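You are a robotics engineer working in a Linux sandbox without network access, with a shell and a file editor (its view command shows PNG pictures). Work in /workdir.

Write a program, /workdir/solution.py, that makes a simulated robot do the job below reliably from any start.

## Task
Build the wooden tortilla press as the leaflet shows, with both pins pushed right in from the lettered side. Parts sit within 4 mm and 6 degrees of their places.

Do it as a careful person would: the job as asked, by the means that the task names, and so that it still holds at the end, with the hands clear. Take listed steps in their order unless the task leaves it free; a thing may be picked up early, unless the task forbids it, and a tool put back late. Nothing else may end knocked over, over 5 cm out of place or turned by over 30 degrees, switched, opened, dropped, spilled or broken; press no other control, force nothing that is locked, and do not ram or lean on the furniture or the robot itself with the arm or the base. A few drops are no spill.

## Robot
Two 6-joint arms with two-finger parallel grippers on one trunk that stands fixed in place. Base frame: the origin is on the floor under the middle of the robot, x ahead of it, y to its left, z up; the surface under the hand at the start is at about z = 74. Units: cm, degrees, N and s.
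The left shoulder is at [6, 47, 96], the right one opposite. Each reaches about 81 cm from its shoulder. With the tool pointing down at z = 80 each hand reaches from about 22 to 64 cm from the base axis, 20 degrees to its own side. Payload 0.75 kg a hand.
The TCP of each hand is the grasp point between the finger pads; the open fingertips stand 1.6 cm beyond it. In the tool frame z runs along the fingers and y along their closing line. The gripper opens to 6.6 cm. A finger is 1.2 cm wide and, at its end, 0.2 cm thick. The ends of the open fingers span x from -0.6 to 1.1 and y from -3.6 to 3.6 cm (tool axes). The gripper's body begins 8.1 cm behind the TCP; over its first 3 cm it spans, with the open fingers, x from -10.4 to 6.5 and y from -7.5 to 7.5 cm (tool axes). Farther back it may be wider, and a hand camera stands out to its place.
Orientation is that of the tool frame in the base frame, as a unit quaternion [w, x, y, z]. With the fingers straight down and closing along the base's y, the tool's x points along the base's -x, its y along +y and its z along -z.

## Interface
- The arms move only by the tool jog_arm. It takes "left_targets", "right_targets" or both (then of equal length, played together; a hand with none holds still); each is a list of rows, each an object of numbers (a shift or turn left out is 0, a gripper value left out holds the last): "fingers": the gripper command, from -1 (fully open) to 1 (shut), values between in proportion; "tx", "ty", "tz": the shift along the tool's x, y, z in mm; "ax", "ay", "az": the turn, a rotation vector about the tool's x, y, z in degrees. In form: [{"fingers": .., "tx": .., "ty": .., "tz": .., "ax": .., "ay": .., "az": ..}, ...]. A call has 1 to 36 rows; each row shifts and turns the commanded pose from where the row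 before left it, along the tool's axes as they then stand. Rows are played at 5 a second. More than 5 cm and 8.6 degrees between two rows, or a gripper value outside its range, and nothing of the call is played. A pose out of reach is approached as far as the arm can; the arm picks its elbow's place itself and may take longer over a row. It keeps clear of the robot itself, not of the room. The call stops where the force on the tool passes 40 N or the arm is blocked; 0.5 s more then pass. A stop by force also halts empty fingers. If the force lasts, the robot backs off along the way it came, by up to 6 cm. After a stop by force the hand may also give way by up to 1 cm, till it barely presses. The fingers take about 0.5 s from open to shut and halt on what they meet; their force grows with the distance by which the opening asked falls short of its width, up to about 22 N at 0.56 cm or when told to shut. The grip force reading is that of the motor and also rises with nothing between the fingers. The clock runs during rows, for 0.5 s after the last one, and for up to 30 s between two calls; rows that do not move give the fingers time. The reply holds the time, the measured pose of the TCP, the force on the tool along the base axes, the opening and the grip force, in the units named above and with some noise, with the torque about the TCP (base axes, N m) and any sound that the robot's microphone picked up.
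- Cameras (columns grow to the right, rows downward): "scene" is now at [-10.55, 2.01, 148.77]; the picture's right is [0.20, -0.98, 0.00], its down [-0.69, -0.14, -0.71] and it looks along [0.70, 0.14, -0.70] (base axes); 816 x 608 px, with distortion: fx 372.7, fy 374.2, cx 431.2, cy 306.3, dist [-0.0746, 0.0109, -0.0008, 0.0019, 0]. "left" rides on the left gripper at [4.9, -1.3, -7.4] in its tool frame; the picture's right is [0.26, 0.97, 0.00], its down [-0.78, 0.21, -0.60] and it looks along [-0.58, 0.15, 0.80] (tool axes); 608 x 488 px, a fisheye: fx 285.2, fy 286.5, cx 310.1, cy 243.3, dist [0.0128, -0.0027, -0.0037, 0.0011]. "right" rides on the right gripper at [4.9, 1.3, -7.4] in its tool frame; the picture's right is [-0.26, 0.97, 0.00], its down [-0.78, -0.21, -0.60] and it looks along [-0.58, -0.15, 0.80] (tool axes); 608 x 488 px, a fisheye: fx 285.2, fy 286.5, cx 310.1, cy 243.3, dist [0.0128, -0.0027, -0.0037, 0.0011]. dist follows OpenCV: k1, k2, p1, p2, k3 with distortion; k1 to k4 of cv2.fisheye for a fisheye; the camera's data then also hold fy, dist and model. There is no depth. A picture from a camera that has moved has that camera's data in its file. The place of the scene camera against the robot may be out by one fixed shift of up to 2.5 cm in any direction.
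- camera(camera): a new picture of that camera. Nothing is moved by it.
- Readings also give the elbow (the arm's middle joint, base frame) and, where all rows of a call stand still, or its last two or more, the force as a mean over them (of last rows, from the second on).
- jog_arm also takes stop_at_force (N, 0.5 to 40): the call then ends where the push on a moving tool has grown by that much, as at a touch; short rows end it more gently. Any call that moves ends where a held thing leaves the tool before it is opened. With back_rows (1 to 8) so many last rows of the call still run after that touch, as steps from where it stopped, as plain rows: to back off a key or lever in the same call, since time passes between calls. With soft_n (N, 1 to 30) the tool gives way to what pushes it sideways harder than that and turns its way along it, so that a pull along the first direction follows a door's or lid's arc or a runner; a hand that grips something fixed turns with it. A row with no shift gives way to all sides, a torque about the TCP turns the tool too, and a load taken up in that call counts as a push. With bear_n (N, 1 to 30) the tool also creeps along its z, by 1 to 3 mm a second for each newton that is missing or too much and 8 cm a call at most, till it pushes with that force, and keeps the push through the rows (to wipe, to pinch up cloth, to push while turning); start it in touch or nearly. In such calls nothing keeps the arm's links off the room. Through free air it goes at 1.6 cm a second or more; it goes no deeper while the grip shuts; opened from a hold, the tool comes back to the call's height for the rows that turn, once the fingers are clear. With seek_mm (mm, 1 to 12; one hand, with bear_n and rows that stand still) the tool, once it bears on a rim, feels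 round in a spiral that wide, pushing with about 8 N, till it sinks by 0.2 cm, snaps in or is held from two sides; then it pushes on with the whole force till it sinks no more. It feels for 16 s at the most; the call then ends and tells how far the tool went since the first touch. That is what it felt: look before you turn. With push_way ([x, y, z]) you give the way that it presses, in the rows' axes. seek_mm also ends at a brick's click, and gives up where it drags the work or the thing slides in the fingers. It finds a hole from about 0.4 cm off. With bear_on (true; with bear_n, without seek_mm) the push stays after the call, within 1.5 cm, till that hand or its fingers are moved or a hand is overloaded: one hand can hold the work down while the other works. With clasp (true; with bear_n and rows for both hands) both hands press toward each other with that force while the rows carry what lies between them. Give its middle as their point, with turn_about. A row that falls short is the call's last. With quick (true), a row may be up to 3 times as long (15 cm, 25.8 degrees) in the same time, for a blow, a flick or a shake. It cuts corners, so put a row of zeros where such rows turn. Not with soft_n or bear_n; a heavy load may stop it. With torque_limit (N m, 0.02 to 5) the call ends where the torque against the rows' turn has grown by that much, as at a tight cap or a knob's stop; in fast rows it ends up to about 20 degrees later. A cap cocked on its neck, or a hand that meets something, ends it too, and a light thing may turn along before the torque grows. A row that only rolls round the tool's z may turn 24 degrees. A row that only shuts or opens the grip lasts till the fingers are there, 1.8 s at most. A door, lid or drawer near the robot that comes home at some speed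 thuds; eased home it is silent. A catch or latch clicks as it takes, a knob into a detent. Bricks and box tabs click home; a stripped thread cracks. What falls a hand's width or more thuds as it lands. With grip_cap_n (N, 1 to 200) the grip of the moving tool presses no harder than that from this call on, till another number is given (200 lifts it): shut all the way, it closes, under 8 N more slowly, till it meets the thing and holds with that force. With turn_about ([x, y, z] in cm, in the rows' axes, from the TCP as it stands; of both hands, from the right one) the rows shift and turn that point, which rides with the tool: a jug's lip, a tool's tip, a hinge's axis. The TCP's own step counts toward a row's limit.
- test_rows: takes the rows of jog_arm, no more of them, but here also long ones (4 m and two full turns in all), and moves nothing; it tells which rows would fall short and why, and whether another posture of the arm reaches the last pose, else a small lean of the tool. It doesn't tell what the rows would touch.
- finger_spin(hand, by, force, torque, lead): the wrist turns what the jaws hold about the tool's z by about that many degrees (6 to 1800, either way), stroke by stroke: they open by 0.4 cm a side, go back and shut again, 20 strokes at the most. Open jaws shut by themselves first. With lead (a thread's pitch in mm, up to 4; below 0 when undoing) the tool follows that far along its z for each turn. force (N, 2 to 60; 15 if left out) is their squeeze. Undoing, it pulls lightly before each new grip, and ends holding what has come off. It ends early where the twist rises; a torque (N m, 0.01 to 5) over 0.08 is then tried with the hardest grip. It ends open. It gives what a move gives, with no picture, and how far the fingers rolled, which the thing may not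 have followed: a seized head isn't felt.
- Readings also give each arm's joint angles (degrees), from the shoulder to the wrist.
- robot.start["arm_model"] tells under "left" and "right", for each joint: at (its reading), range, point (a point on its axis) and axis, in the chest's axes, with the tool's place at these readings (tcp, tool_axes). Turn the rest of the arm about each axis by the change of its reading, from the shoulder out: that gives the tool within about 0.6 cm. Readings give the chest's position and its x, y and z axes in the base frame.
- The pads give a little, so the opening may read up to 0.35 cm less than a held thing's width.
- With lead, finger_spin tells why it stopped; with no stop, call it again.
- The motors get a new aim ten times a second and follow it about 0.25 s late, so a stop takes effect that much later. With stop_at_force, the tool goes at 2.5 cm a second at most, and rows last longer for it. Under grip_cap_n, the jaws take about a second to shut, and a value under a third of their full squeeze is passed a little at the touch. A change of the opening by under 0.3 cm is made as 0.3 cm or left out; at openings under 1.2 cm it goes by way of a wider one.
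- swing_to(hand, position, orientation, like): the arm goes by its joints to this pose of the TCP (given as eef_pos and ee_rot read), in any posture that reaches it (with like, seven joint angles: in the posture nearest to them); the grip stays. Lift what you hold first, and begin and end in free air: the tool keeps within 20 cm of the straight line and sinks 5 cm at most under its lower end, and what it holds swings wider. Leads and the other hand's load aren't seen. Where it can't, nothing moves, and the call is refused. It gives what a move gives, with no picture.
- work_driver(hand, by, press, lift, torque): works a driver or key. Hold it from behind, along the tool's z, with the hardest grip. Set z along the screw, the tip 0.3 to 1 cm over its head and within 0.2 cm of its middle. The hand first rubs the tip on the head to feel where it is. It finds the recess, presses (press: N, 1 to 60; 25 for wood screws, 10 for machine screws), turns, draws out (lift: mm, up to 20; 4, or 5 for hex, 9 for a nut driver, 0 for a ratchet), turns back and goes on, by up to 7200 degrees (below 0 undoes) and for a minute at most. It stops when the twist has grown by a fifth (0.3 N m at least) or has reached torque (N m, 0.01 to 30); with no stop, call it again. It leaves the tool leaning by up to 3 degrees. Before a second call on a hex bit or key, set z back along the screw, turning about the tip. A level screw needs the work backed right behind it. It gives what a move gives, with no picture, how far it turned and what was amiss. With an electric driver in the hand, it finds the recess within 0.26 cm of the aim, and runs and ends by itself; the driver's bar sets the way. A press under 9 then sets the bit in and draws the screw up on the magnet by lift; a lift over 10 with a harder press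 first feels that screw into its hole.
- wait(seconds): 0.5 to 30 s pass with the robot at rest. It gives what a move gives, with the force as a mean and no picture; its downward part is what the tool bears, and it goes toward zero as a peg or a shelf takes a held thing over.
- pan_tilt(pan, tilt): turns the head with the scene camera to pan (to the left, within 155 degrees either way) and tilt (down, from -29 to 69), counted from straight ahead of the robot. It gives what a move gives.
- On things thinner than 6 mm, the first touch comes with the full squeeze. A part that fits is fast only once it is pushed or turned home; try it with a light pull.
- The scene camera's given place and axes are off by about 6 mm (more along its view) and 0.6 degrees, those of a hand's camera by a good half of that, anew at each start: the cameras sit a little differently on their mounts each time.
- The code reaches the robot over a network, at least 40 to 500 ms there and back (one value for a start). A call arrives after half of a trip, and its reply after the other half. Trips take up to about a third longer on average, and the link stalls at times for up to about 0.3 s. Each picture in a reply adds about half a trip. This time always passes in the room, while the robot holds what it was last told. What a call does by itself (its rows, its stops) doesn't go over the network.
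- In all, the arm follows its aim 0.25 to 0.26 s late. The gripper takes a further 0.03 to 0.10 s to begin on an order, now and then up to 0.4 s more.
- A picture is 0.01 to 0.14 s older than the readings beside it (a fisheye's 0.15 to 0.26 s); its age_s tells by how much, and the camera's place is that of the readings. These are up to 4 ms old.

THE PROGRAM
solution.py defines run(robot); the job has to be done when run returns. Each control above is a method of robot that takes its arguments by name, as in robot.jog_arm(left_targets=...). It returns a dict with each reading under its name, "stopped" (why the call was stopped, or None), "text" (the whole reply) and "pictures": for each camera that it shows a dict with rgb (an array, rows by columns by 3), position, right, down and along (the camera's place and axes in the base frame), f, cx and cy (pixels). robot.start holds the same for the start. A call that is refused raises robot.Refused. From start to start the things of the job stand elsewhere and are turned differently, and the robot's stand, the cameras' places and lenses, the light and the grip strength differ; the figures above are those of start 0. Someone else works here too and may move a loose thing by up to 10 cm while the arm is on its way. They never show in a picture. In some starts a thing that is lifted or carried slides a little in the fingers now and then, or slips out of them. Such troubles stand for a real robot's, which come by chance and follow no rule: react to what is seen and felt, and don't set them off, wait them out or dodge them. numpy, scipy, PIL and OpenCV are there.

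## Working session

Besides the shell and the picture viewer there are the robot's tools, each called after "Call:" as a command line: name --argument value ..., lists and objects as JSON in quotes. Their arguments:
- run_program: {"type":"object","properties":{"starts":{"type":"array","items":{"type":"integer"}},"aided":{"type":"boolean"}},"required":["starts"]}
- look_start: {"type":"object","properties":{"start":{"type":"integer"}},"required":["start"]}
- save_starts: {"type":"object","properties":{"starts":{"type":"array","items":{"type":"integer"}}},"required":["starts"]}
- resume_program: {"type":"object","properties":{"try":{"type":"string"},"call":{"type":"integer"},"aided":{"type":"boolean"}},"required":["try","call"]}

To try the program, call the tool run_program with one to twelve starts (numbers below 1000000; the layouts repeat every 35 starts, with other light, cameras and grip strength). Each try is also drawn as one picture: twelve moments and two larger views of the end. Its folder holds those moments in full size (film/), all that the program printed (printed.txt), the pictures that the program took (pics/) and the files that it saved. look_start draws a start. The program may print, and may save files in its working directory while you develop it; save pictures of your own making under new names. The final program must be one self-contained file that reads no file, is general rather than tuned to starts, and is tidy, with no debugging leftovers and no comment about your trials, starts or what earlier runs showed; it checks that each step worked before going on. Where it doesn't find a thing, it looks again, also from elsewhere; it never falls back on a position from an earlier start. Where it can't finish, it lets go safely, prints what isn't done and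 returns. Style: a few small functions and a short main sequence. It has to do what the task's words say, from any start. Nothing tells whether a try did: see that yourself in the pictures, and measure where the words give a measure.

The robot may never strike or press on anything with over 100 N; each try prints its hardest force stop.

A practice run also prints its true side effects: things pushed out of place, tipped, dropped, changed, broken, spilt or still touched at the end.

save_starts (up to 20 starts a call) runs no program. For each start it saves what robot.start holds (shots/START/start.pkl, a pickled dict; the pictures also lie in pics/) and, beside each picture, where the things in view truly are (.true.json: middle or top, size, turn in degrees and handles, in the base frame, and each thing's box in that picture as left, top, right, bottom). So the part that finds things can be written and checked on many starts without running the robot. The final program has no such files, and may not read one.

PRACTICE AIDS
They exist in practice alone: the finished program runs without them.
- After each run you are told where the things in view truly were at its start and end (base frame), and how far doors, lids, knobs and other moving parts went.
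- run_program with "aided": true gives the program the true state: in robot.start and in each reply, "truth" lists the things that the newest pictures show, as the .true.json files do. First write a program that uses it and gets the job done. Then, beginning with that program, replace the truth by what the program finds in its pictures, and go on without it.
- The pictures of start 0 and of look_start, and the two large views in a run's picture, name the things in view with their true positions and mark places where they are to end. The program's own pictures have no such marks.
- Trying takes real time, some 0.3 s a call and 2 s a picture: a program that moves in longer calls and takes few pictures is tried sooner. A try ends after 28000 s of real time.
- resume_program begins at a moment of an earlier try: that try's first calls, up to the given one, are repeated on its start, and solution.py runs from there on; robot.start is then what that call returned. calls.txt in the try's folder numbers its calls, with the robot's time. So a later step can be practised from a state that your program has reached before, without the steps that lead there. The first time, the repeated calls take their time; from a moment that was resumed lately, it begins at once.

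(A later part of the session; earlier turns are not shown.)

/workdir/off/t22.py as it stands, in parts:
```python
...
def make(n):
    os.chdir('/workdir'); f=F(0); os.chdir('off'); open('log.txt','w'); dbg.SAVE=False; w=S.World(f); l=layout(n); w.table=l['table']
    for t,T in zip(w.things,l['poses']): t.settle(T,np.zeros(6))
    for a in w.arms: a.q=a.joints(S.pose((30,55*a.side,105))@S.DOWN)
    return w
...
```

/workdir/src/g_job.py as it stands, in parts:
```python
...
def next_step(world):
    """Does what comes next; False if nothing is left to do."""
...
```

Call:
run_program --starts '[63,67,70,71,72,73,74,75,76,77,78,79]' --aided true

```text
start 63: the program did not end by itself; ended at 78 s after 28 calls; force stops 0; side effects: none; picture: runs/023_start63/film.png
truly, at the start (base frame, cm): wooden press base middle [52.3, 17.0, 75.4], turned -87.0 degrees; short wooden post middle [31.8, 52.6, 77.6], turned -128.0 degrees; short wooden post middle [43.2, 34.5, 77.6], turned -48.0 degrees; tall wooden post middle [44.5, -19.4, 79.0], turned 129.0 degrees; tall wooden post middle [54.7, -1.3, 79.0], turned -24.0 degrees; wooden press plate middle [48.4, 54.7, 76.6], turned 169.0 degrees; wooden press lever middle [61.9, -20.5, 75.3], turned -88.0 degrees; wooden pin middle [37.3, -2.1, 76.2], turned -104.0 degrees; wooden pin middle [35.7, -8.3, 76.2], turned -104.0 degrees; pin rest middle [36.6, -5.4, 75.0], turned -104.0 degrees
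truly, at the end (base frame, cm): wooden press base middle [52.3, 17.0, 75.4], turned -87.0 degrees; short wooden post middle [31.8, 52.6, 77.6], turned -128.0 degrees; short wooden post middle [43.2, 34.5, 77.6], turned -48.0 degrees; tall wooden post middle [44.5, -19.4, 79.0], turned 129.0 degrees; tall wooden post middle [54.7, -1.3, 79.0], turned -24.0 degrees; wooden press plate middle [48.4, 54.7, 76.6], turned 169.0 degrees; wooden press lever middle [61.9, -20.5, 75.3], turned -88.0 degrees; wooden pin middle [37.3, -2.1, 76.2], turned -104.0 degrees; wooden pin middle [35.7, -8.3, 76.2], turned -104.0 degrees; husk tamale middle [38.0, -68.8, 76.8], turned -90.0 degrees; husk tamale middle [38.0, -76.6, 76.8], turned -90.0 degrees; husk tamale middle [52.8, -72.7, 76.8], turned -90.0 degrees; husk tamale middle [38.0, -84.4, 76.8], turned -90.0 degrees; tamale board middle [45.5, -80.5, 74.6], turned -90.0 degrees; husk tamale middle [52.8, -80.5, 76.8], turned -90.0 degrees

start 67: the program ran to its end; ended at 1289 s after 713 calls; force stops 0; side effects: none; picture: runs/023_start67/film.png
truly, at the start (base frame, cm): wooden press base middle [48.6, 1.3, 75.4], turned -94.0 degrees; short wooden post middle [64.4, 7.1, 77.6], turned 145.0 degrees; short wooden post middle [33.6, 11.4, 77.6], turned 159.0 degrees; tall wooden post middle [40.4, -36.2, 79.0], turned 49.0 degrees; tall wooden post middle [31.6, 5.7, 79.0], turned 85.0 degrees; wooden press plate middle [51.0, 28.4, 76.6], turned 166.0 degrees; wooden press lever middle [54.3, -42.9, 75.3], turned -178.0 degrees; wooden pin middle [36.1, -21.6, 76.2], turned -88.0 degrees; wooden pin middle [36.4, -28.0, 76.2], turned -88.0 degrees; pin rest middle [36.4, -24.9,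 75.0], turned -88.0 degrees
truly, at the end (base frame, cm): wooden press base middle [42.1, 2.8, 75.4], turned -78.0 degrees; short wooden post middle [37.0, 11.9, 78.8], turned -78.0 degrees; short wooden post middle [43.2, 13.1, 78.9], turned -79.0 degrees; tall wooden post middle [47.3, -6.1, 80.3], turned 102.0 degrees; tall wooden post middle [41.0, -7.4, 80.2], turned 102.0 degrees; wooden press plate middle [41.7, 4.6, 79.4], turned -79.0 degrees; wooden press lever middle [41.8, 4.4, 83.3], turned -77.0 degrees; wooden pin middle [43.5, -6.9, 83.3], turned -78.0 degrees; wooden pin middle [39.4, 12.4, 80.4], turned -79.0 degrees; husk tamale middle [38.0, -83.8, 76.8], turned -90.0 degrees; pin rest middle [36.4, -24.9, 75.0], turned -88.0 degrees
the lever is not where it was
The press is built.

start 70: the program ran to its end; ended at 1202 s after 763 calls; force stops 0; side effects: none; picture: runs/023_start70/film.png
truly, at the start (base frame, cm): wooden press base middle [57.2, 16.8, 75.4], turned -81.0 degrees; short wooden post middle [52.8, 33.5, 77.6], turned -166.0 degrees; short wooden post middle [32.0, 29.9, 77.6], turned 157.0 degrees; tall wooden post middle [42.9, 6.0, 79.0], turned -49.0 degrees; tall wooden post middle [30.0, -13.7, 79.0], turned -94.0 degrees; wooden press plate middle [44.6, 51.6, 76.6], turned -92.0 degrees; wooden press lever middle [71.0, -20.8, 75.3], turned 176.0 degrees; wooden pin middle [55.5, -1.8, 76.2], turned -116.0 degrees; wooden pin middle [52.7, -7.6, 76.2], turned -116.0 degrees; pin rest middle [54.2, -4.8, 75.0], turned -116.0 degrees
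truly, at the end (base frame, cm): wooden press base middle [44.0, 15.5, 75.4], turned -108.0 degrees; short wooden post middle [44.2, 25.8, 78.8], turned 72.0 degrees; short wooden post middle [50.2, 23.8, 78.8], turned 71.0 degrees; tall wooden post middle [44.1, 5.2, 80.3], turned -108.0 degrees; tall wooden post middle [37.9, 7.0, 80.2], turned -108.0 degrees; wooden press plate middle [44.6, 17.0, 79.4], turned -109.0 degrees; wooden press lever middle [44.5, 16.9, 83.3], turned -107.0 degrees; wooden pin middle [46.6, 25.0, 80.4], turned -109.0 degrees; wooden pin middle [40.3, 6.3, 83.3], turned -107.0 degrees; husk tamale middle [38.0, -68.8, 76.8], turned -90.0 degrees; husk tamale middle [38.0, -76.6, 76.8], turned -90.0 degrees; husk tamale middle [52.8, -72.7, 76.8], turned -90.0 degrees; husk tamale middle [38.0, -84.4, 76.8], turned -90.0 degrees; tamale board middle [45.5, -80.5, 74.6], turned -90.0 degrees; husk tamale middle [52.8, -80.5, 76.8], turned -90.0 degrees
short post 2 sticks
the lever is not where it was
The press is built.

start 71: the program ran to its end; ended at 980 s after 599 calls; force stops 0; side effects: none; picture: runs/023_start71/film.png
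truly, at the start (base frame, cm): wooden press base middle [44.5, -7.0, 75.4], turned -100.0 degrees; short wooden post middle [44.5, 13.1, 77.6], turned 62.0 degrees; short wooden post middle [37.5, 31.0, 77.6], turned 41.0 degrees; tall wooden post middle [29.7, -0.7, 79.0], turned -53.0 degrees; tall wooden post middle [34.0, -38.5, 79.0], turned -70.0 degrees; wooden press plate middle [59.4, 21.4, 76.6], turned -98.0 degrees; wooden press lever middle [62.5, -24.1, 75.3], turned 98.0 degrees; wooden pin middle [45.6, -28.8, 76.2], turned -92.0 degrees; wooden pin middle [45.3, -35.2, 76.2], turned -92.0 degrees; pin rest middle [45.6, -32.1, 75.0], turned -92.0 degrees
truly, at the end (base frame, cm): wooden press base middle [40.2, 4.0, 75.4], turned -81.0 degrees; short wooden post middle [41.7, 14.2, 78.9], turned 99.0 degrees; short wooden post middle [35.5, 13.2, 78.8], turned -81.0 degrees; tall wooden post middle [45.1, -5.1, 80.3], turned 100.0 degrees; tall wooden post middle [38.7, -6.2, 80.2], turned -81.0 degrees; wooden press plate middle [40.0, 5.7, 79.4], turned -81.0 degrees; wooden press lever middle [39.9, 5.5, 83.3], turned -79.0 degrees; wooden pin middle [37.9, 13.6, 80.4], turned -80.0 degrees; wooden pin middle [41.2, -5.8, 83.3], turned -81.0 degrees; pin rest middle [45.6, -32.0, 75.0], turned -92.0 degrees; husk tamale middle [38.0, -88.8, 76.8], turned -90.0 degrees
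Not done: pin 1

start 72: the program ran to its end; ended at 944 s after 565 calls; force stops 0; side effects: none; picture: runs/023_start72/film.png
truly, at the start (base frame, cm): wooden press base middle [52.8, -5.4, 75.4], turned -25.0 degrees; short wooden post middle [34.2, -11.1, 77.6], turned -84.0 degrees; short wooden post middle [37.1, 25.6, 77.6], turned -50.0 degrees; tall wooden post middle [41.6, -22.6, 79.0], turned 169.0 degrees; tall wooden post middle [36.3, -51.6, 79.0], turned 114.0 degrees; wooden press plate middle [59.0, 32.7, 76.6], turned -30.0 degrees; wooden press lever middle [60.8, -33.3, 75.3], turned -84.0 degrees; wooden pin middle [38.5, -33.2, 76.2], turned -89.0 degrees; wooden pin middle [38.6, -39.6, 76.2], turned -89.0 degrees; pin rest middle [38.7, -36.5, 75.0], turned -89.0 degrees
truly, at the end (base frame, cm): wooden press base middle [40.6, 2.5, 75.4], turned -83.0 degrees; short wooden post middle [36.4, 11.9, 78.8], turned 97.0 degrees; short wooden post middle [42.7, 12.6, 78.8], turned -83.0 degrees; tall wooden post middle [38.7, -7.7, 80.2], turned 97.0 degrees; tall wooden post middle [45.1, -6.9, 80.3], turned -83.0 degrees; wooden press plate middle [40.6, 4.2, 79.4], turned -83.0 degrees; wooden press lever middle [40.5, 4.0, 83.3], turned -82.0 degrees; wooden pin middle [39.0, 12.2, 80.4], turned -83.0 degrees; wooden pin middle [41.1, -7.4, 83.3], turned -83.0 degrees; pin rest middle [38.6, -36.6, 75.0], turned -87.0 degrees
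the plate is not where it was
The press is built.

start 73: the program ran to its end; ended at 958 s after 619 calls; force stops 0; side effects: none; picture: runs/023_start73/film.png
truly, at the start (base frame, cm): wooden press base middle [50.2, -11.1, 75.4], turned -114.0 degrees; short wooden post middle [47.0, 10.4, 77.6], turned 58.0 degrees; short wooden post middle [53.0, 14.0, 77.6], turned 152.0 degrees; tall wooden post middle [40.2, -41.5, 79.0], turned 120.0 degrees; tall wooden post middle [33.8, -12.8, 79.0], turned 156.0 degrees; wooden press plate middle [53.4, 33.1, 76.6], turned -91.0 degrees; wooden press lever middle [69.6, -28.1, 75.3], turned -89.0 degrees; wooden pin middle [53.8, -35.0, 76.2], turned -66.0 degrees; wooden pin middle [56.4, -40.8, 76.2], turned -66.0 degrees; pin rest middle [55.2, -37.9, 75.0], turned -66.0 degrees
truly, at the end (base frame, cm): wooden press base middle [40.5, 2.6, 75.4], turned -85.0 degrees; short wooden post middle [43.0, 12.7, 78.9], turned -86.0 degrees; short wooden post middle [36.6, 12.2, 78.8], turned 95.0 degrees; tall wooden post middle [44.5, -6.9, 80.3], turned 95.0 degrees; tall wooden post middle [38.2, -7.4, 80.2], turned 95.0 degrees; wooden press plate middle [40.5, 4.3, 79.4], turned -86.0 degrees; wooden press lever middle [40.5, 4.1, 83.3], turned -85.0 degrees; wooden pin middle [39.2, 12.4, 80.5], turned -85.0 degrees; wooden pin middle [40.7, -7.2, 83.2], turned -86.0 degrees; pin rest middle [54.9, -37.8, 75.0], turned -65.0 degrees
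the left arm was stopped: stopped in row 6 (left hand): the held thing left the tool; the commanded pose is now the measured one
The press is built.

start 74: the program ran to its end; ended at 1091 s after 654 calls; force stops 0; side effects: none; picture: runs/023_start74/film.png
truly, at the start (base frame, cm): wooden press base middle [38.9, 19.3, 75.4], turned 89.0 degrees; short wooden post middle [29.6, 46.2, 77.6], turned 85.0 degrees; short wooden post middle [61.6, 21.8, 77.6], turned 21.0 degrees; tall wooden post middle [34.0, -24.7, 79.0], turned -1.0 degrees; tall wooden post middle [59.8, 4.8, 79.0], turned 89.0 degrees; wooden press plate middle [47.6, 50.1, 76.6], turned 44.0 degrees; wooden press lever middle [61.0, -12.0, 75.3], turned -87.0 degrees; wooden pin middle [33.0, -8.5, 76.2], turned -67.0 degrees; wooden pin middle [35.5, -14.4, 76.2], turned -67.0 degrees; pin rest middle [34.4, -11.5, 75.0], turned -67.0 degrees; tortilla press leaflet middle [77.6, 20.9, 87.3], turned -88.0 degrees
truly, at the end (base frame, cm): wooden press base middle [41.0, 12.8, 75.4], turned -105.0 degrees; short wooden post middle [46.7, 21.5, 78.8], turned -106.0 degrees; short wooden post middle [40.6, 23.1, 78.8], turned -105.0 degrees; tall wooden post middle [41.7, 2.4, 80.3], turned 75.0 degrees; tall wooden post middle [35.4, 4.0, 80.2], turned 75.0 degrees; wooden press plate middle [41.5, 14.5, 79.4], turned -106.0 degrees; wooden press lever middle [41.5, 14.2, 83.3], turned -104.0 degrees; wooden pin middle [43.1, 22.5, 80.4], turned -105.0 degrees; wooden pin middle [37.8, 3.4, 83.3], turned -105.0 degrees; husk tamale middle [33.0, -73.8, 76.8], turned -90.0 degrees; husk tamale middle [33.0, -81.6, 76.8], turned -90.0 degrees; husk tamale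 middle [47.8, -77.7, 76.8], turned -90.0 degrees; tamale board middle [40.5, -85.5, 74.6], turned -90.0 degrees; husk tamale middle [33.0, -89.4, 76.8], turned -90.0 degrees; husk tamale middle [47.8, -85.5, 76.8], turned -90.0 degrees
the left arm was stopped: stopped in row 10 (left hand): the held thing left the tool; the commanded pose is now the measured one
The press is built.

start 75: the program ran to its end; ended at 981 s after 564 calls; force stops 0; side effects: none; picture: runs/023_start75/film.png
truly, at the start (base frame, cm): wooden press base middle [43.7, 1.0, 75.4], turned -88.0 degrees; short wooden post middle [30.9, 32.9, 77.6], turned 137.0 degrees; short wooden post middle [34.8, 18.5, 77.6], turned 88.0 degrees; tall wooden post middle [31.5, -20.9, 79.0], turned 98.0 degrees; tall wooden post middle [50.3, -32.8, 79.0], turned 143.0 degrees; wooden press plate middle [51.7, 31.9, 76.6], turned -4.0 degrees; wooden press lever middle [62.9, -6.4, 75.3], turned -78.0 degrees; wooden pin middle [50.0, -17.2, 76.2], turned -83.0 degrees; wooden pin middle [50.8, -23.6, 76.2], turned -83.0 degrees; pin rest middle [50.5, -20.4, 75.0], turned -83.0 degrees
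truly, at the end (base frame, cm): wooden press base middle [39.8, 3.3, 75.4], turned -86.0 degrees; short wooden post middle [36.1, 12.9, 78.8], turned 93.0 degrees; short wooden post middle [42.4, 13.3, 78.9], turned 93.0 degrees; tall wooden post middle [43.8, -6.3, 80.3], turned 94.0 degrees; tall wooden post middle [37.3, -6.7, 80.2], turned -86.0 degrees; wooden press plate middle [39.8, 5.1, 79.4], turned -87.0 degrees; wooden press lever middle [39.7, 4.8, 83.3], turned -85.0 degrees; wooden pin middle [38.7, 13.1, 80.5], turned -87.0 degrees; wooden pin middle [39.8, -6.6, 83.3], turned -87.0 degrees; husk tamale middle [38.0, -78.8, 76.8], turned -90.0 degrees; husk tamale middle [38.0, -86.6, 76.8], turned -90.0 degrees
The press is built.

start 76: the program ran to its end; ended at 895 s after 559 calls; force stops 0; side effects: none; picture: runs/023_start76/film.png
truly, at the start (base frame, cm): wooden press base middle [51.9, -14.7, 75.4], turned 0.0 degrees; short wooden post middle [40.9, 6.0, 77.6], turned -128.0 degrees; short wooden post middle [45.1, 22.1, 77.6], turned 116.0 degrees; tall wooden post middle [35.2, -44.4, 79.0], turned -102.0 degrees; tall wooden post middle [48.4, -37.3, 79.0], turned -129.0 degrees; wooden press plate middle [59.6, 21.1, 76.6], turned 103.0 degrees; wooden press lever middle [61.3, -47.1, 75.3], turned 165.0 degrees; wooden pin middle [59.2, -27.2, 76.2], turned -91.0 degrees; wooden pin middle [59.1, -33.6, 76.2], turned -91.0 degrees; pin rest middle [59.3, -30.5, 75.0], turned -91.0 degrees
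truly, at the end (base frame, cm): wooden press base middle [39.7, -2.5, 75.4], turned -74.0 degrees; short wooden post middle [34.0, 6.0, 78.8], turned -74.0 degrees; short wooden post middle [40.0, 7.8, 78.8], turned 107.0 degrees; tall wooden post middle [39.3, -12.8, 80.2], turned -74.0 degrees; tall wooden post middle [45.6, -11.0, 80.3], turned 106.0 degrees; wooden press plate middle [39.3, -0.9, 79.4], turned -74.0 degrees; wooden press lever middle [39.3, -1.1, 83.3], turned -73.0 degrees; wooden pin middle [41.8, -12.1, 83.3], turned -74.0 degrees; wooden pin middle [36.4, 6.7, 80.4], turned -74.0 degrees
The press is built.

start 77: the program ran to its end; ended at 988 s after 578 calls; force stops 0; side effects: none; picture: runs/023_start77/film.png
truly, at the start (base frame, cm): wooden press base middle [44.4, -9.9, 75.4], turned 108.0 degrees; short wooden post middle [28.1, 14.9, 77.6], turned -172.0 degrees; short wooden post middle [37.1, 11.9, 77.6], turned -97.0 degrees; tall wooden post middle [36.2, -36.6, 79.0], turned -161.0 degrees; tall wooden post middle [41.8, -42.7, 79.0], turned 110.0 degrees; wooden press plate middle [46.8, 27.2, 76.6], turned -20.0 degrees; wooden press lever middle [59.1, -38.8, 75.3], turned -92.0 degrees; wooden pin middle [48.4, -28.6, 76.2], turned -83.0 degrees; wooden pin middle [49.2, -34.9, 76.2], turned -83.0 degrees; pin rest middle [48.9, -31.8, 75.0], turned -83.0 degrees
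truly, at the end (base frame, cm): wooden press base middle [42.0, 2.4, 75.4], turned -83.0 degrees; short wooden post middle [37.7, 11.8, 78.8], turned 97.0 degrees; short wooden post middle [44.0, 12.5, 78.8], turned 97.0 degrees; tall wooden post middle [40.1, -7.7, 80.2], turned -83.0 degrees; tall wooden post middle [46.5, -7.0, 80.3], turned 97.0 degrees; wooden press plate middle [41.8, 4.0, 79.4], turned -83.0 degrees; wooden press lever middle [41.8, 3.9, 83.3], turned -81.0 degrees; wooden pin middle [40.3, 12.0, 80.4], turned -83.0 degrees; wooden pin middle [42.6, -7.4, 83.3], turned -83.0 degrees; pin rest middle [48.9, -31.8, 75.0], turned -83.0 degrees
The press is built.

start 78: the program ran to its end; ended at 1049 s after 577 calls; force stops 0; side effects: none; picture: runs/023_start78/film.png
truly, at the start (base frame, cm): wooden press base middle [58.6, 5.6, 75.4], turned 154.0 degrees; short wooden post middle [35.5, 7.5, 77.6], turned 62.0 degrees; short wooden post middle [38.2, 32.7, 77.6], turned 62.0 degrees; tall wooden post middle [35.8, -37.9, 79.0], turned 139.0 degrees; tall wooden post middle [35.4, -30.7, 79.0], turned 43.0 degrees; wooden press plate middle [54.7, 35.8, 76.6], turned -56.0 degrees; wooden press lever middle [64.5, -23.2, 75.3], turned -89.0 degrees; wooden pin middle [47.0, -17.2, 76.2], turned -56.0 degrees; wooden pin middle [50.5, -22.5, 76.2], turned -56.0 degrees; pin rest middle [48.9, -19.8, 75.0], turned -56.0 degrees
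truly, at the end (base frame, cm): wooden press base middle [42.3, 5.0, 75.4], turned -88.0 degrees; short wooden post middle [45.1, 14.9, 78.8], turned 92.0 degrees; short wooden post middle [38.8, 14.7, 78.8], turned -88.0 degrees; tall wooden post middle [45.9, -4.7, 80.3], turned 92.0 degrees; tall wooden post middle [39.4, -4.9, 80.2], turned 92.0 degrees; wooden press plate middle [42.3, 6.6, 79.4], turned -89.0 degrees; wooden press lever middle [42.3, 6.6, 83.3], turned -87.0 degrees; wooden pin middle [42.0, -4.8, 83.3], turned -88.0 degrees; wooden pin middle [41.4, 14.8, 80.4], turned -88.0 degrees; husk tamale middle [43.0, -83.8, 76.8], turned -90.0 degrees
the left arm was stopped: stopped in row 7 (left hand): the held thing left the tool; the commanded pose is now the measured one
The press is built.

start 79: the program ran to its end; ended at 1080 s after 579 calls; force stops 0; side effects: none; picture: runs/023_start79/film.png
truly, at the start (base frame, cm): wooden press base middle [46.5, 8.0, 75.4], turned -90.0 degrees; short wooden post middle [52.4, 25.1, 77.6], turned 133.0 degrees; short wooden post middle [33.4, 39.1, 77.6], turned -124.0 degrees; tall wooden post middle [33.8, 2.3, 79.0], turned -30.0 degrees; tall wooden post middle [41.6, -26.9, 79.0], turned -139.0 degrees; wooden press plate middle [56.2, 45.3, 76.6], turned 22.0 degrees; wooden press lever middle [61.0, -13.5, 75.3], turned -80.0 degrees; wooden pin middle [34.0, -9.5, 76.2], turned -73.0 degrees; wooden pin middle [35.9, -15.7, 76.2], turned -73.0 degrees; pin rest middle [35.1, -12.7, 75.0], turned -73.0 degrees
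truly, at the end (base frame, cm): wooden press base middle [46.6, 7.9, 75.4], turned -90.0 degrees; short wooden post middle [49.9, 17.8, 78.9], turned 89.0 degrees; short wooden post middle [43.5, 17.8, 78.8], turned 90.0 degrees; tall wooden post middle [49.9, -1.9, 80.3], turned 90.0 degrees; tall wooden post middle [43.4, -1.9, 80.2], turned -90.0 degrees; wooden press plate middle [46.7, 9.6, 79.4], turned -91.0 degrees; wooden press lever middle [46.5, 9.5, 83.3], turned -88.0 degrees; wooden pin middle [46.1, 17.8, 80.5], turned -90.0 degrees; wooden pin middle [46.0, -1.9, 83.3], turned -90.0 degrees; husk tamale middle [38.0, -78.8, 76.8], turned -90.0 degrees; husk tamale middle [38.0, -86.6, 76.8], turned -90.0 degrees
The press is built.
```

```bash
cd /workdir; tail -5 runs/023_start63/printed.txt; tail -5 runs/023_start63/calls.txt; tail -20 runs/023_start63/log.txt; cat tmp/t22_rand.txt; cat dbg.py
```

```text
24 69.5 s jog_arm
25 69.7 s camera
26 76.0 s jog_arm
27 77.2 s pan_tilt
28 77.5 s camera
  65.0 vantage right [ 47.25   4.62  87.85  18.3  -31.7   58.05]
  69.5       pic 6 base 0.90 n 458 e [-0.06 -0.03  0.01  0.05 -0.07 -0.02] sd [0.01 0.02 0.02 0.11 0.07 0.06]
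  69.5       pic 6 tall post 0.92 n 209 e [ 0.03 -0.02 -0.06 -0.02 -0.08 -0.14] sd [0.03 0.02 0.02 0.09 0.13 0.24]
  69.5       rival tall post 0.75 own 0.94
  76.0 CHECKPOINT
  76.0       pic 7 base 0.94 n 519 e [ 0.02 -0.   -0.04 -0.    0.09 -0.17] sd [0.03 0.08 0.09 0.15 0.14 0.14]
  76.0   label -1 1.75 0.57
  76.0       pic 7 pin rest 0.94 n 106 e [ 0.01 -0.02 -0.02  0.   -0.01 -0.03] sd [0.04 0.08 0.11 0.16 0.15 0.44]
  76.0       pic 7 plate 0.91 n 501 e [-0.1  -0.14 -0.16  0.13 -0.04 -0.01] sd [0.05 0.08 0.09 0.12 0.14 0.17]
  76.0       pic 7 lever 0.92 n 282 e [ 0.09  0.12 -0.07 -0.    0.08  0.07] sd [0.05 0.09 0.1  0.15 0.13 0.22]
  76.0       pic 7 tall post 0.94 n 209 e [ 0.02 -0.05 -0.03 -0.04  0.   -0.73] sd [0.08 0.05 0.1  0.14 0.14 0.67]
  76.0       rival tall post 0.83 own 0.96
  76.0       pic 7 short post 0.93 n 133 e [ 0.04 -0.02  0.01 -0.   -0.01 -0.14] sd [0.03 0.08 0.08 0.14 0.14 0.68]
  76.0       rival short post 0.71 own 0.95
  76.0       pic 7 pin 0.94 n 117 e [ 0.1  -0.04 -0.01  0.01  0.03 -0.24] sd [0.08 0.03 0.1  0.13 0.15 0.35]
  76.0       pic 7 tall post 0.91 n 209 e [ 0.08  0.07 -0.03 -0.1  -0.01  0.02] sd [0.08 0.04 0.08 0.13 0.15 0.48]
  76.0       rival tall post 0.83 own 0.94
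  76.0       pic 7 short post 0.92 n 156 e [ 0.03  0.04  0.01  0.03  0.01 -0.2 ] sd [0.1  0.02 0.09 0.13 0.13 0.72]
  76.0       rival short post 0.76 own 0.89
  76.0       pic 7 pin 0.94 n 117 e [ 0.08 -0.01 -0.    0.    0.02 -0.16] sd [0.08 0.03 0.09 0.13 0.15 0.35]
35 rest(51,-23) 33s H:s/l D:ba/l(41,3,-83) D:le/r(63,-43,146) | 0.0l 0.0l 0.0r 0.0r 0.5l 0.7r 0.2r 0.5r
36 rest(44,-15) 38s H:s/l H:t/r D:ba/l(41,11,-99) H:p/r D:le/r(53,-44,-120) | 0.0l 0.0l 0.1r 0.0r 0.0l 1.7l 1.1r 0.5r
37 rest(51,-17) 32s H:t/r D:ba/l(41,7,-74) R:lever D:le/r(65,-37,151) | 0.0l 0.0l 0.3r 0.0r 0.1l 1.3r 1.0r 0.5r
38 rest(45,-24) 56s H:t/r H:s/l H:s/l D:ba/l(40,5,-88) H:t/r R:lever D:le/r(58,-41,-100) | 0.0l 0.0l 0.0r 0.0r 0.3l 0.8r 0.2r 0.5r
39 rest(53,-15) 29s H:t/r D:ba/l(40,5,-93) | 0.0l 0.0l 0.0r 0.0r 0.3l 0.9r 1.0r 0.6r
40 rest(58,-14) 26s D:ba/l(41,5,-96) H:t/r D:pl/l(50,45,-129) TROUBLE the lever is out of reach | 0.0l 0.0l 0.0r 0.0r 0.3l 1.3r
41 rest(58,-15) 32s H:t/r D:ba/l(41,4,-80) D:pl/l(49,45,-128) | 0.0l 0.0l 0.1r 0.0r 0.4l 0.8r 0.5r 0.8r
42 rest(51,-14) 37s H:s/l H:s/l D:ba/l(38,7,-86) H:p/r | 0.0l 0.0l 0.0r 0.0r 0.0l 1.1r 0.5r 0.5r
43 rest(55,-29) 29s D:pl/l(57,48,-41) D:ba/r(40,2,-85) | 0.0l 0.0l 0.0r 0.0r 0.7l 0.6r 0.1r 0.5r
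44 rest(43,-30) 27s D:ba/r(41,0,-80) H:t/r D:pl/l(45,35,-172) D:le/r(60,-36,-121) | 0.0l 0.1l 0.0r 0.0r 0.9l 0.6r 0.1r 0.5r
45 rest(46,-19) 59s H:t/r H:s/l H:t/r H:s/l D:ba/r(40,6,-89) | 0.0l 0.0l 0.0r 0.3r 0.2l 1.0r 0.9r 0.5r
46 rest(54,-35) 33s H:t/r D:ba/r(46,-7,133) D:ba/r(42,1,-92) D:pl/l(54,35,-67) | 0.0l 0.0l 0.0r 0.0r 1.2l 0.8r 0.1r 0.5r
47 rest(52,-13) 138s H:t/r D:ba/l(40,9,-93) H:p/r H:p/r H:p/r H:p/r H:p/r H:p/r H:p/r H:p/r H:p/r H:p/r H:p/r H:p/r H:p/r H:p/r H:p/r H:p/r H:p/r H:p/r H:p/r H:p/r H:p/r H:p/r H:p/r H:p/r H:p/r H:p/r H:p/r H:p/r H:p/r H:p/r H:p/r H:p/r | 0.0l 0.5l 0.1r 0.0r 0.0l
48 rest(38,-15) 67s H:s/l D:ba/l(41,11,-90) D:pl/l(51,45,-147) D:le/r(56,-35,134) | 0.0l 0.0l 0.2r 0.0r 0.0l 1.1l 1.5r 0.0r
49 rest(45,-22) 127s H:t/r H:t/r H:t/r D:ba/r(41,4,-84) D:pl/l(55,51,-32) D:le/r(56,-39,-113) | 0.0l 0.0l 0.0r 0.0r 0.4l 0.8r 0.3r 0.5r
50 rest(42,-6) 142s H:t/l H:t/l D:ba/l(38,11,-160) H:p/l D:le/r(60,-32,145) | 0.1l 0.0l 0.0l 0.6r 0.0l 0.4l 1.7r 1.5l
51 rest(53,-25) 91s H:t/r D:ba/r(42,3,-93) R:lever D:le/r(62,-38,-130) | 0.0l 0.0l 0.0r 0.0r 0.8l 0.9r 0.2r 0.5r
52 rest(40,-14) 193s H:t/r H:s/l D:ba/l(42,11,-94) H:t/r D:le/r(39,-32,-13) | 0.0l 0.0l 0.2r 0.0r 0.0l 1.5l 1.5r 0.0r
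53 rest(42,-14) 156s D:ba/l(40,13,-95) D:pl/l(52,46,-45) | 0.0l 0.0l 0.2r 0.0l 0.0l 1.9l 1.9r 0.5r
54 rest(48,-19) 71s H:s/l H:t/r D:ba/l(40,6,-89) D:le/r(60,-33,-119) | 0.0l 0.0l 0.0r 0.0r 0.2l 1.0r 0.4r 0.5r
55 rest(56,-16) 55s H:t/r D:ba/l(40,4,-91) R:lever R:lever R:lever D:le/r(51,-30,158) | 0.0l 0.0l 0.0r 0.0r 0.4l 0.8r 0.1r 0.5r
56 rest(60,-30) 43s D:pl/l(49,32,-104) D:ba/r(42,0,-76) TROUBLE the short post can't be moved to a better place | 0.0l
57 rest(34,-22) 75s H:t/r H:s/l D:ba/l(38,7,-87) H:p/r D:le/r(61,-38,142) | 0.0l 0.0l 0.0r 0.0r 0.0l 1.1r 0.3r 0.5r
58 rest(48,-13) 106s H:t/r D:ba/l(39,10,-89) H:p/r H:p/r H:p/r H:p/r H:p/r H:p/r H:p/r H:p/r H:p/r H:p/r H:p/r H:p/r H:p/r H:p/r H:p/r H:p/r H:p/r H:p/r H:p/r H:p/r H:p/r H:p/r H:p/r H:p/r H:p/r H:p/r H:p/r H:p/r H:p/r H:p/r H:p/r H:p/r | 0.0l 0.2l 0.1r 0.0r 0.0l
59 rest(53,-13) 48s H:s/l D:ba/l(40,7,-96) TROUBLE the lever is out of reach | 0.0l 0.0l 0.0r 0.0r 0.7l 2.2r
60 rest(53,-27) 55s H:s/l D:ba/r(41,2,-79) H:s/l D:le/r(57,-53,-152) | 0.0l 0.0l 0.0r 0.0r 0.9l 0.6r 0.1r 0.0r
61 rest(52,-15) 91s H:t/r H:t/r D:le/r(35,-29,90) D:ba/l(41,6,-95) H:t/l | 0.0l 0.0l 0.0r 1.2r 0.2l 1.6r 0.4r 0.5r
62 rest(45,-18) 56s H:t/r H:t/r D:ba/l(41,6,-83) H:t/r D:le/r(58,-35,-115) | 0.0l 0.2l 0.1r 0.0r 0.1l 0.9r 0.5r 0.5r
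63 rest(48,-9) 91s D:ba/l(40,9,-146) H:p/r R:lever R:lever D:le/r(43,-27,-32) H:p/r H:p/r H:p/r H:p/r H:p/r H:p/r H:p/r H:p/r H:p/r H:p/r H:p/r H:p/r H:p/r H:p/r H:p/r H:p/r H:p/r H:p/r H:p/r H:p/r H:p/r H:p/r H:p/r H:p/r H:p/r H:p/r H:p/r | 0.1l 0.0l 0.0r 0.1r 0.7l 1.3l 0.7r
64 rest(57,-17) 37s D:ba/l(50,7,-153) H:s/l D:ba/r(40,3,-93) TROUBLE the tall post can't be moved to a better place | 0.0l 0.0l 0.0r
65 rest(41,-23) 37s H:t/r D:ba/l(40,4,-84) | 0.0l 0.0l 0.0r 0.0r 0.4l 0.8r 0.9r 0.5r
66 rest(58,-12) 32s D:ba/l(40,3,-83) D:pl/l(52,45,87) D:le/r(62,-33,-128) | 0.0l 0.0l 0.0r 0.0r 0.4l 0.7r 0.2r 0.8r
67 rest(38,-25) 52s H:t/r D:ba/l(47,-2,177) H:s/l D:ba/r(41,2,-78) | 0.0l 0.0l 0.0r 0.0r 0.7l 0.4r 0.2r 0.0r
68 rest(56,-13) 45s H:t/r D:ba/l(41,4,-86) H:t/r | 0.0l 0.0l 0.0r 0.0r 0.3l 0.8r 0.4r 0.7r
69 rest(50,-12) 66s H:s/l H:t/r D:ba/r(41,9,-100) D:ba/l(39,7,-85) D:pl/l(54,48,-46) | 0.0l 0.0l 0.0r 0.0r 0.1l 1.4r 0.4r 0.6r
70 rest(45,-16) 48s H:t/r D:ba/l(41,8,-87) R:lever D:le/r(63,-36,149) | 0.0l 0.1l 0.1r 0.0r 0.1l 1.5r 0.8r 0.5r
71 rest(42,-23) 31s D:ba/l(41,5,-82) D:le/r(52,-39,-106) | 0.0l 0.0l 0.1r 0.2r 0.2l 0.8r 0.4r 0.5r
72 rest(55,-34) 45s D:ba/r(47,-12,137) H:s/l H:s/l D:ba/r(41,2,-88) D:pl/l(54,35,-71) | 0.0l 0.0l 0.0r 0.0r 0.8l 0.8r 0.1r 0.5r
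73 rest(50,-31) 49s H:t/r D:ba/r(42,4,-91) H:s/l D:le/r(62,-43,-140) | 0.0l 0.0l 0.0r 0.0r 1.0l 0.8r 0.2r 0.5r
74 rest(61,-22) 452s H:s/l H:s/l H:s/l H:s/l H:s/l H:s/l H:s/l H:s/l H:s/l H:s/l H:s/l H:s/l H:s/l H:s/l H:s/l H:s/l H:s/l H:s/l H:s/l H:s/l H:s/l H:s/l H:s/l H:s/l H:s/l H:s/l H:s/l H:s/l H:s/l H:s/l H:s/l H:s/l H:s/l H:s/l H:s/l H:s/l H:s/l H:s/l H:s/l |
75 rest(54,-30) 58s H:s/l H:s/l D:ba/r(41,2,-89) D:pl/l(40,37,-124) | 0.0l 0.0l 0.0r 0.0r 0.8l 0.8r 0.3r 0.5r
76 rest(62,-8) 70s H:t/r H:t/r D:ba/l(42,1,-86) D:le/r(61,-30,153) | 0.0l 0.2l 0.0r 0.0r 1.1l 0.9r 0.2r 1.6r
77 rest(52,-20) 44s H:t/r D:ba/l(41,5,-83) D:pl/l(48,39,-163) | 0.0l 0.0l 0.0r 0.0r 0.3l 0.8r 1.0r 0.5r
78 rest(37,-4) 55s H:s/l D:ba/l(43,21,-110) D:le/r(48,-7,-66) D:le/r(52,9,-111) R:lever D:le/r(54,7,-101) | 0.0l 0.0l 1.1r 1.1r 0.0l 0.6l 3.3l 0.6r
79 rest(49,-22) 281s H:s/l H:s/l H:s/l H:s/l H:s/l H:s/l H:s/l H:s/l H:s/l H:s/l H:s/l H:s/l H:s/l H:s/l H:s/l H:s/l H:s/l H:s/l H:s/l H:s/l H:s/l H:s/l H:s/l H:s/l H:s/l H:s/l H:s/l H:s/l H:s/l H:s/l H:s/l H:s/l H:s/l H:s/l H:s/l H:s/l H:s/l H:s/l H:s/l |
80 rest(56,-30) 62s H:t/r H:s/l H:s/l D:pl/l(54,32,-72) D:ba/r(42,3,-89) R:lever | 0.0l 0.0l 0.0r 0.0r 0.8l 0.8r 0.8r 0.5r
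81 rest(49,-17) 53s H:s/l H:s/l D:ba/r(41,6,-93) D:pl/l(48,41,-143) | 0.0l 0.0l 0.0r 0.0r 0.3l 1.3r 0.5r 0.5r
82 rest(51,-15) 40s H:t/r D:ba/l(43,7,-86) D:pl/l(49,43,159) | 0.0l 0.0l 0.1r 0.0r 0.3l 1.2r 1.5r 0.0r
83 rest(48,-38) 62s H:t/r H:s/l D:pl/l(55,38,32) D:ba/r(42,3,-87) D:le/r(64,-47,-144) | 0.0l 0.0l 0.0r 0.0r 0.7l 0.8r 0.2r 0.5r
84 rest(47,-9) 41s H:t/r D:ba/l(40,10,-158) TROUBLE the lever is out of reach | 0.5l 0.2l 0.0r 0.2r 0.1l 1.1l
85 rest(45,-19) 43s H:s/l D:ba/l(42,7,-93) D:le/r(59,-41,120) | 0.0l 0.0l 0.0r 0.0r 0.3l 1.5r 0.5r 0.5r
86 rest(52,-34) 45s H:s/l D:ba/l(44,3,-159) D:ba/r(40,3,-84) | 0.0l 0.0l 0.0r 0.0r 0.5l 0.8r 0.3r 0.5r
87 rest(47,-15) 61s H:t/r H:t/r D:ba/l(40,8,-84) D:le/r(59,-30,-107) | 0.0l 0.0l 0.1r 0.1r 0.2l 1.1r 0.8r 0.5r
88 rest(55,-19) 35s D:ba/l(41,4,-83) R:lever D:le/r(62,-33,-132) | 0.0l 0.0l 0.0r 0.0r 0.3l 0.8r 0.3r 0.5r
89 rest(46,-13) 47s H:t/r D:ba/l(40,10,-106) H:p/r D:le/r(61,-33,-117) | 0.0l 0.0l 0.0r 0.0r 0.0l 3.0l 1.0r 1.0r
90 rest(40,-9) 78s D:ba/l(39,12,-149) H:t/r H:p/r H:p/r H:p/r H:p/r H:p/r H:p/r H:p/r H:p/r H:p/r H:p/r H:p/r H:p/r H:p/r H:p/r H:p/r H:p/r H:p/r H:p/r H:p/r H:p/r H:p/r H:p/r H:p/r H:p/r H:p/r H:p/r H:p/r H:p/r H:p/r H:p/r | 0.0l 0.0l 0.0r 0.2r 0.0l 1.3l 1.9r
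91 rest(31,-10) 33s D:ba/l(40,12,-86) D:le/r(53,-30,150) | 0.0l 0.0l 0.4r 0.1r 0.0l 0.8l 2.1r 0.5r
92 rest(45,-33) 79s H:s/l D:pl/l(46,33,-113) H:s/l D:pl/l(48,41,-113) D:ba/l(43,2,-80) R:lever D:le/r(59,-43,-107) | 0.0l 0.1l 0.0r 0.0r 1.0l 0.6r 0.2r 0.5r
93 rest(54,-16) 25s D:ba/r(42,6,-98) | 0.0l 0.0l 0.0r 0.0r 0.8l 1.7r 1.2r 0.5r
94 rest(42,-14) 44s D:ba/l(42,11,-101) H:t/r D:pl/l(54,48,43) | 0.0l 0.0l 0.1r 0.0r 0.0l 2.2l 1.6r 0.6r
95 rest(51,-12) 54s H:t/r D:ba/l(38,7,-84) R:lever D:le/r(62,-29,169) | 0.0l 0.1l 0.0r 0.0r 0.0l 1.4r 0.3r 0.5r
96 rest(39,-8) 38s D:ba/l(39,11,-169) D:pl/l(54,49,-129) D:le/r(54,-35,-94) | 0.3l 0.0l 0.5r 2.9r 0.0l 0.8l 2.7r 1.3l
97 rest(39,-21) 59s H:s/l H:s/l D:ba/l(48,4,83) D:ba/l(42,6,-82) R:lever | 0.0l 0.0l 0.1r 0.0r 0.2l 0.6r 2.0r 0.5r
98 rest(57,-9) 35s H:t/r D:ba/l(42,8,-104) TROUBLE the pin can't be moved to a better place | 0.0l 0.0l 0.0r 0.0r 0.4l
99 rest(37,-16) 49s H:s/l H:t/r D:ba/l(43,9,-93) R:lever D:le/r(53,-33,-90) | 0.0l 0.0l 0.2r 0.0r 0.1l 1.6l 1.4r 0.0r
100 rest(51,-18) 36s H:t/r D:ba/l(40,5,-75) R:lever D:le/r(47,-37,-31) | 0.0l 0.0l 0.1r 0.0r 0.9l 1.2r 0.6r 0.5r
import numpy as np,cv2,pickle,os,sys,time
np.set_printoptions(precision=2,suppress=True,linewidth=200)
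S=None; N=[0]; T0=time.time(); TRUTH=[]; NOW=[0.]; SAVE=True; REC=[]
def log(*a):
    with open('log.txt','a') as f: print('%6.1f'%NOW[0],*[('%.2f'%x if isinstance(x,(float,np.floating)) else x) for x in a],file=f)
def start(robot):
    global S
    S=type('S',(),sys._getframe(1).f_globals); os.makedirs('d',exist_ok=True)
def truth(r):
    global TRUTH,PREV
    PREV=TRUTH; TRUTH=r.get('truth') or []; return r
PREV=[]
def true_rel(world,things):
    # true middles in the true base's frame, less the believed ones' seats
    al=TRUTH+PREV; b=[t for t in al if 'base' in t['name']]
    if not b: return ''
    B=S.on_table(b[0]['centre'][0],b[0]['centre'][1],b[0]['yaw'])
    if B[:3,0]@world.base.pose()[:3,0]<0: B=B@S.about('z',180)
    out=[]
    for th in things:
        m=S.put(th.pose(),[th.shape.middle])[0]; c=[t for t in al if th.kind.split()[0] in t['name'] and 'rest' not in t['name']]
        if not c: continue
        t=min(c,key=lambda t:np.linalg.norm(m-t['centre']))
        if np.linalg.norm(m-t['centre'])>2.5: continue
        p=S.put(np.linalg.inv(B),[t['centre']])[0]; q=S.put(np.linalg.inv(world.base.pose()),[m])[0]
        out.append('%s %.2f %.2f %.2f (e %.2f %.2f %.2f) y%.0f t%s'%(th.kind[:2],*p,*(q-p),(t['yaw']-S.heading(B)+45)%90-45,t['tilt']))
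    return ' | '.join(out)
def true_pose(t):
    n=t['name']; x,y,z=t['centre']; T=S.on_table(x,y,t['yaw'])
    for k in('base','short','tall','plate','lever','leaflet','pin rest'):
        if k in n:
            T[2,3]=z-t['size'][2]/2
            if k=='plate': T=T@S.pose((1.7,0,0))
            if k=='leaflet': T=T@S.about('z',90)@S.pose((-9.65,0,0))
            return k+' post'*(k in('short','tall')),T
    if n=='wooden pin': T=T@S.about('z',90)@S.pose((-3.65,0,0)); T[2,3]=z; return 'pin',T
    return None,None
def seed(world,r,lying):
    for t in r['truth']:
        k,T=true_pose(t); free=[x for x in world.things if x.kind==k and x.anchor is None]
        if free: free[0].settle(T,lying(0.5,2))
def flush():
    if REC:
        v=REC.pop(); im=v.im
        if im.shape[1]==2*608: im=np.ascontiguousarray(im[::-1,::-1])
        for i,t in enumerate(v.notes): cv2.putText(im,t,(5,25+25*i),0,0.8,(0,255,255),2)
        cv2.imwrite('d/%03d.jpg'%v.n,im,[1,88])
def view(v):
    flush(); v.n=N[0]; N[0]+=1; v.notes=['%d t=%.0f'%(v.n,NOW[0])]; REC.append(v)
    v.im=cv2.resize((255*(v.picture.data['rgb'][...,::-1]/255.)**0.7).astype(np.uint8),None,fx=2,fy=2,interpolation=cv2.INTER_CUBIC)
def dots(v,shape,T,others,col):
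    for p in (v.picture.outline(shape,T,others)[0]+.5)*2-.5: cv2.circle(v.im,(int(p[0]*8),int(p[1]*8)),9,col,-1,cv2.LINE_AA,3)
def fitted(v,thing,T,error,cov,score,enough):
    o=v.others(thing); dots(v,thing.shape,T@S.pose6(error),o,(0,255,0) if score>=enough else (0,0,255))
    if score<enough: dots(v,thing.shape,T,o,(255,128,0))
    v.notes.append('%s %.2f'%(thing.kind,score))
    log('      pic',v.n,thing.kind,score,'n',len(v.picture.outline(thing.shape,T,o)[0]),'e',error,'sd',np.sqrt(np.diag(cov)))
    if SAVE: pickle.dump(dict(data=v.picture.data,table=v.picture.table_colour,kind=thing.kind,T=T,error=error,score=score,prior=sys._getframe(1).f_locals.get('prior'),
        others=[(next((k for k,s in S.SHAPES.items() if s is sh),None) or sh.corners[0][1]*-2,U) for sh,U in o]),open('d/%03d_%d.pkl'%(v.n,len(v.notes)-1),'wb')) if score<0.8 else None
    flush(); REC.append(v)
def moved(arm,r):
    NOW[0]=r['time']
    if r['stopped']: log('STOPPED',r['stopped'],r[arm.name+'_contact_force'])
    s=[l for l in r['text'].split('\n') if any(w in l for w in('sound','thud','click','heard','microphone'))]
    if s: log('SOUND',s)
    arm.force=np.array(r[arm.name+'_contact_force'])
def finish(world):
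    flush()
    for a in world.arms: log(a.name,'offsets',world.belief.x[a.offsets],np.sqrt(np.diag(world.belief.P))[a.offsets],'bias',a.bias.ravel())
    log('real s',time.time()-T0)
def followed(arm,last,free):
    e=arm.q-last
    if abs(e).max()>1.2 or np.linalg.norm(arm.force)>28: log('    lag',arm.name,e,'F',arm.force,'q',np.round(arm.q))
def state(ins):
    B=ins.base.pose(); a,b=ins.miss(); e=S.six(np.linalg.inv(ins.target(0))@ins.arm.load.pose())
    off=(S.put(ins.arm.load.pose(),ins.noses)-S.put(ins.target(0),ins.noses))[0]@B[:3,:3]
    g=[s.offset(S.HOLES[s.kind])[:2] for s in ins.seat.meets[:3]]
    if TRUTH: log('    true',true_rel(ins.arm.world,[ins.arm.load]+[s.part for s in ins.seat.meets[:3]]))
    log('    at',off,np.round(e[3:],1),'base',np.r_[B[:2,3],S.heading(B)],*g,'F',np.round(ins.arm.force))
def inspected(world):
    log('INSPECT',*['%s %.2f'%(s.name.replace(' ','').replace('post',''),s.fault()) for s in world.seats if s.part])
    if TRUTH: log('    true',true_rel(world,world.seated()))
def seated(world,seat,goal):
    B=np.linalg.inv(world.base.pose()); T=B@seat.part.pose()
    log('SEATED',seat.name,T[:3,3]-goal[:3,3],np.round(S.six(np.linalg.inv(goal)@T)[3:],1),'base',np.r_[world.base.pose()[:2,3],S.heading(world.base.pose())])
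    if TRUTH: log('    true',true_rel(world,[seat.part]+[s.part for s in seat.meets[:3]]))
def tapped(arm,end,thing):
    log('    at tap',(arm.pose()-end)[:3,3]@(thing.carrier or thing).pose()[:3,:3],'F',np.round(arm.force))
def checkpoint(world):
    r=world.robot; world.robot=None
    for a in world.arms: a.robot=None
    def plain(o):
        return {k:v for k,v in o.__dict__.items() if k not in('belief','world','shape','carrier','load','part','tools','cost','robot','meets')}
    obj=world.things+world.arms
    st=dict(x=world.belief.x,P=world.belief.P,things=[plain(t) for t in world.things],arms=[plain(a) for a in world.arms],
        carriers=[None if t.carrier is None else obj.index(t.carrier) for t in world.things],parts=[None if s.part is None else obj.index(s.part) for s in world.seats],
        world={k:v for k,v in world.__dict__.items() if isinstance(v,(np.ndarray,float,int))})
    world.robot=r
    for a in world.arms: a.robot=r
    q=np.round(np.r_[world.arms[0].q,world.arms[1].q],2)
    os.makedirs('/workdir/tmp/ck',exist_ok=True); pickle.dump(st,open('/workdir/tmp/ck/%s_%.1f.pkl'%(os.getcwd().split('start')[-1],NOW[0]),'wb')); log('CHECKPOINT')
def restore(robot):
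    import glob
    t=robot.start['time']
    if t<1: return None
    fs=glob.glob('/workdir/tmp/ck/%s_*.pkl'%os.getcwd().split('start')[-1]); f=min(fs,key=lambda f:abs(float(f[:-4].split('_')[-1])-t)); st=pickle.load(open(f,'rb'))
    NOW[0]=t; log('restored',f)
    st0=robot.start; r=robot.wait(seconds=0.5); r['pictures']={c:robot.camera(camera=c)['pictures'][c] for c in('left','right')}
    class Shim:
        start=r
    w=S.World(Shim); w.robot=robot; obj=w.things+w.arms
    for o,d in zip(obj,st['things']+st['arms']): o.__dict__.update(d)
    for a in w.arms: a.robot=robot; a.read(r)
    for t,c in zip(w.things,st['carriers']): t.carrier=None if c is None else obj[c]
    for s,p in zip(w.seats,st['parts']): s.part=None if p is None else obj[p]
    w.belief.x,w.belief.P=st['x'],st['P']; w.__dict__.update(st['world'])
    if os.path.exists('/workdir/tmp/reset'):
        w.base.settle(S.flat(w.base.pose()),S.lying(0.3,1))
        for s in w.seats:
            if s.part: s.part.settle(w.base.pose()@s.at,S.PLAY[s.kind],w.base)
    return w
def nearest_truth(kind,T):
    best=None
    for t in TRUTH:
        k,U=true_pose(t)
        if k==kind:
            m=S.SHAPES[k].middle; d=(S.put(T,[m])-S.put(U,[m]))[0]; a=S.heading(T)-S.heading(U); per=180 if k in('base','pin rest') or 'post' in k else 360
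            r=np.r_[d,(a+per/2)%per-per/2]
            if best is None or np.linalg.norm(d)<np.linalg.norm(best[:3]): best=r
    return best
def found(view,thing,best):
    if not best: return log('  find',thing.kind,'nothing')
    best=sorted(best,key=lambda b:-b[0]); m=thing.shape.middle; p=lambda T:S.put(T,[m])[0]
    far=[b[0] for b in best if np.linalg.norm(p(b[1])-p(best[0][1]))>3]
    log('  find',thing.kind,best[0][0],'next',far[0] if far else 0.,'at',np.round(p(best[0][1]),1),'up %.1f'%best[0][1][2,2],'yaw %.0f'%S.heading(best[0][1]),'err',nearest_truth(thing.kind,best[0][1]))
```

```bash
cd /workdir && free -m; cat /sys/fs/cgroup/memory.max /sys/fs/cgroup/memory.events /sys/fs/cgroup/memory.peak 2>/dev/null; dmesg 2>/dev/null | tail -5; ls -la runs/023_start63 | head -20; cat > t63.py <<'E'
import t22,solution as S,resource,sys,time
n=int(sys.argv[1]); w=t22.make(n); print('start',resource.getrusage(0).ru_maxrss/1e3)
for i in range(40):
    t=time.time(); k=len(t22.OUT); r=S.next_step(w); print(i,t22.OUT[k:],'%.1fs'%(time.time()-t),resource.getrusage(0).ru_maxrss/1e3)
    if not r: break
E
python3 t63.py 28
```

```text
               total        used        free      shared  buff/cache   available
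Mem:            3984         377        2851          13        1003        3607
Swap:              0           0           0
total 1240
drwxr-xr-x  5 agent agent    4096 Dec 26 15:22 .
drwxr-xr-x 89 agent agent    4096 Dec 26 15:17 ..
-rw-r--r--  1 agent agent     488 Jan  1  1970 calls.txt
drwxr-xr-x  2 agent agent    4096 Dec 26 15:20 d
drwxr-xr-x  2 agent agent    4096 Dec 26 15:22 film
-rw-r--r--  1 agent agent 1142906 Jan  1  1970 film.png
-rw-r--r--  1 agent agent    6440 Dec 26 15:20 log.txt
drwxr-xr-x  2 agent agent    4096 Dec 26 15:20 pics
-rw-r--r--  1 agent agent       0 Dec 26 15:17 printed.txt
-rw-r--r--  1 agent agent   88520 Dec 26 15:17 solution.py
start 119.92
0 [] 0.0s 119.92
1 ['H:s/l'] 9.9s 1048.764
2 ['D:ba/l(44,19,-117)'] 8.6s 1051.204
3 [] 7.6s 1105.808
4 [] 0.1s 1105.808
5 [] 0.1s 1105.808
6 [] 0.6s 1105.808
7 [] 2.3s 1105.808
8 [] 0.3s 1105.808
9 ['D:le/r(54,8,-118)'] 2.3s 1105.808
10 ['D:le/r(56,-4,167)'] 1.8s 1105.808
11 ['D:le/l(64,24,107)'] 2.1s 1105.808
12 ['D:le/l(60,48,137)'] 2.9s 1105.808
13 [] 3.1s 1105.808
14 [] 0.8s 1105.808
15 [] 0.0s 1105.808
16 [] 0.0s 1105.808
```

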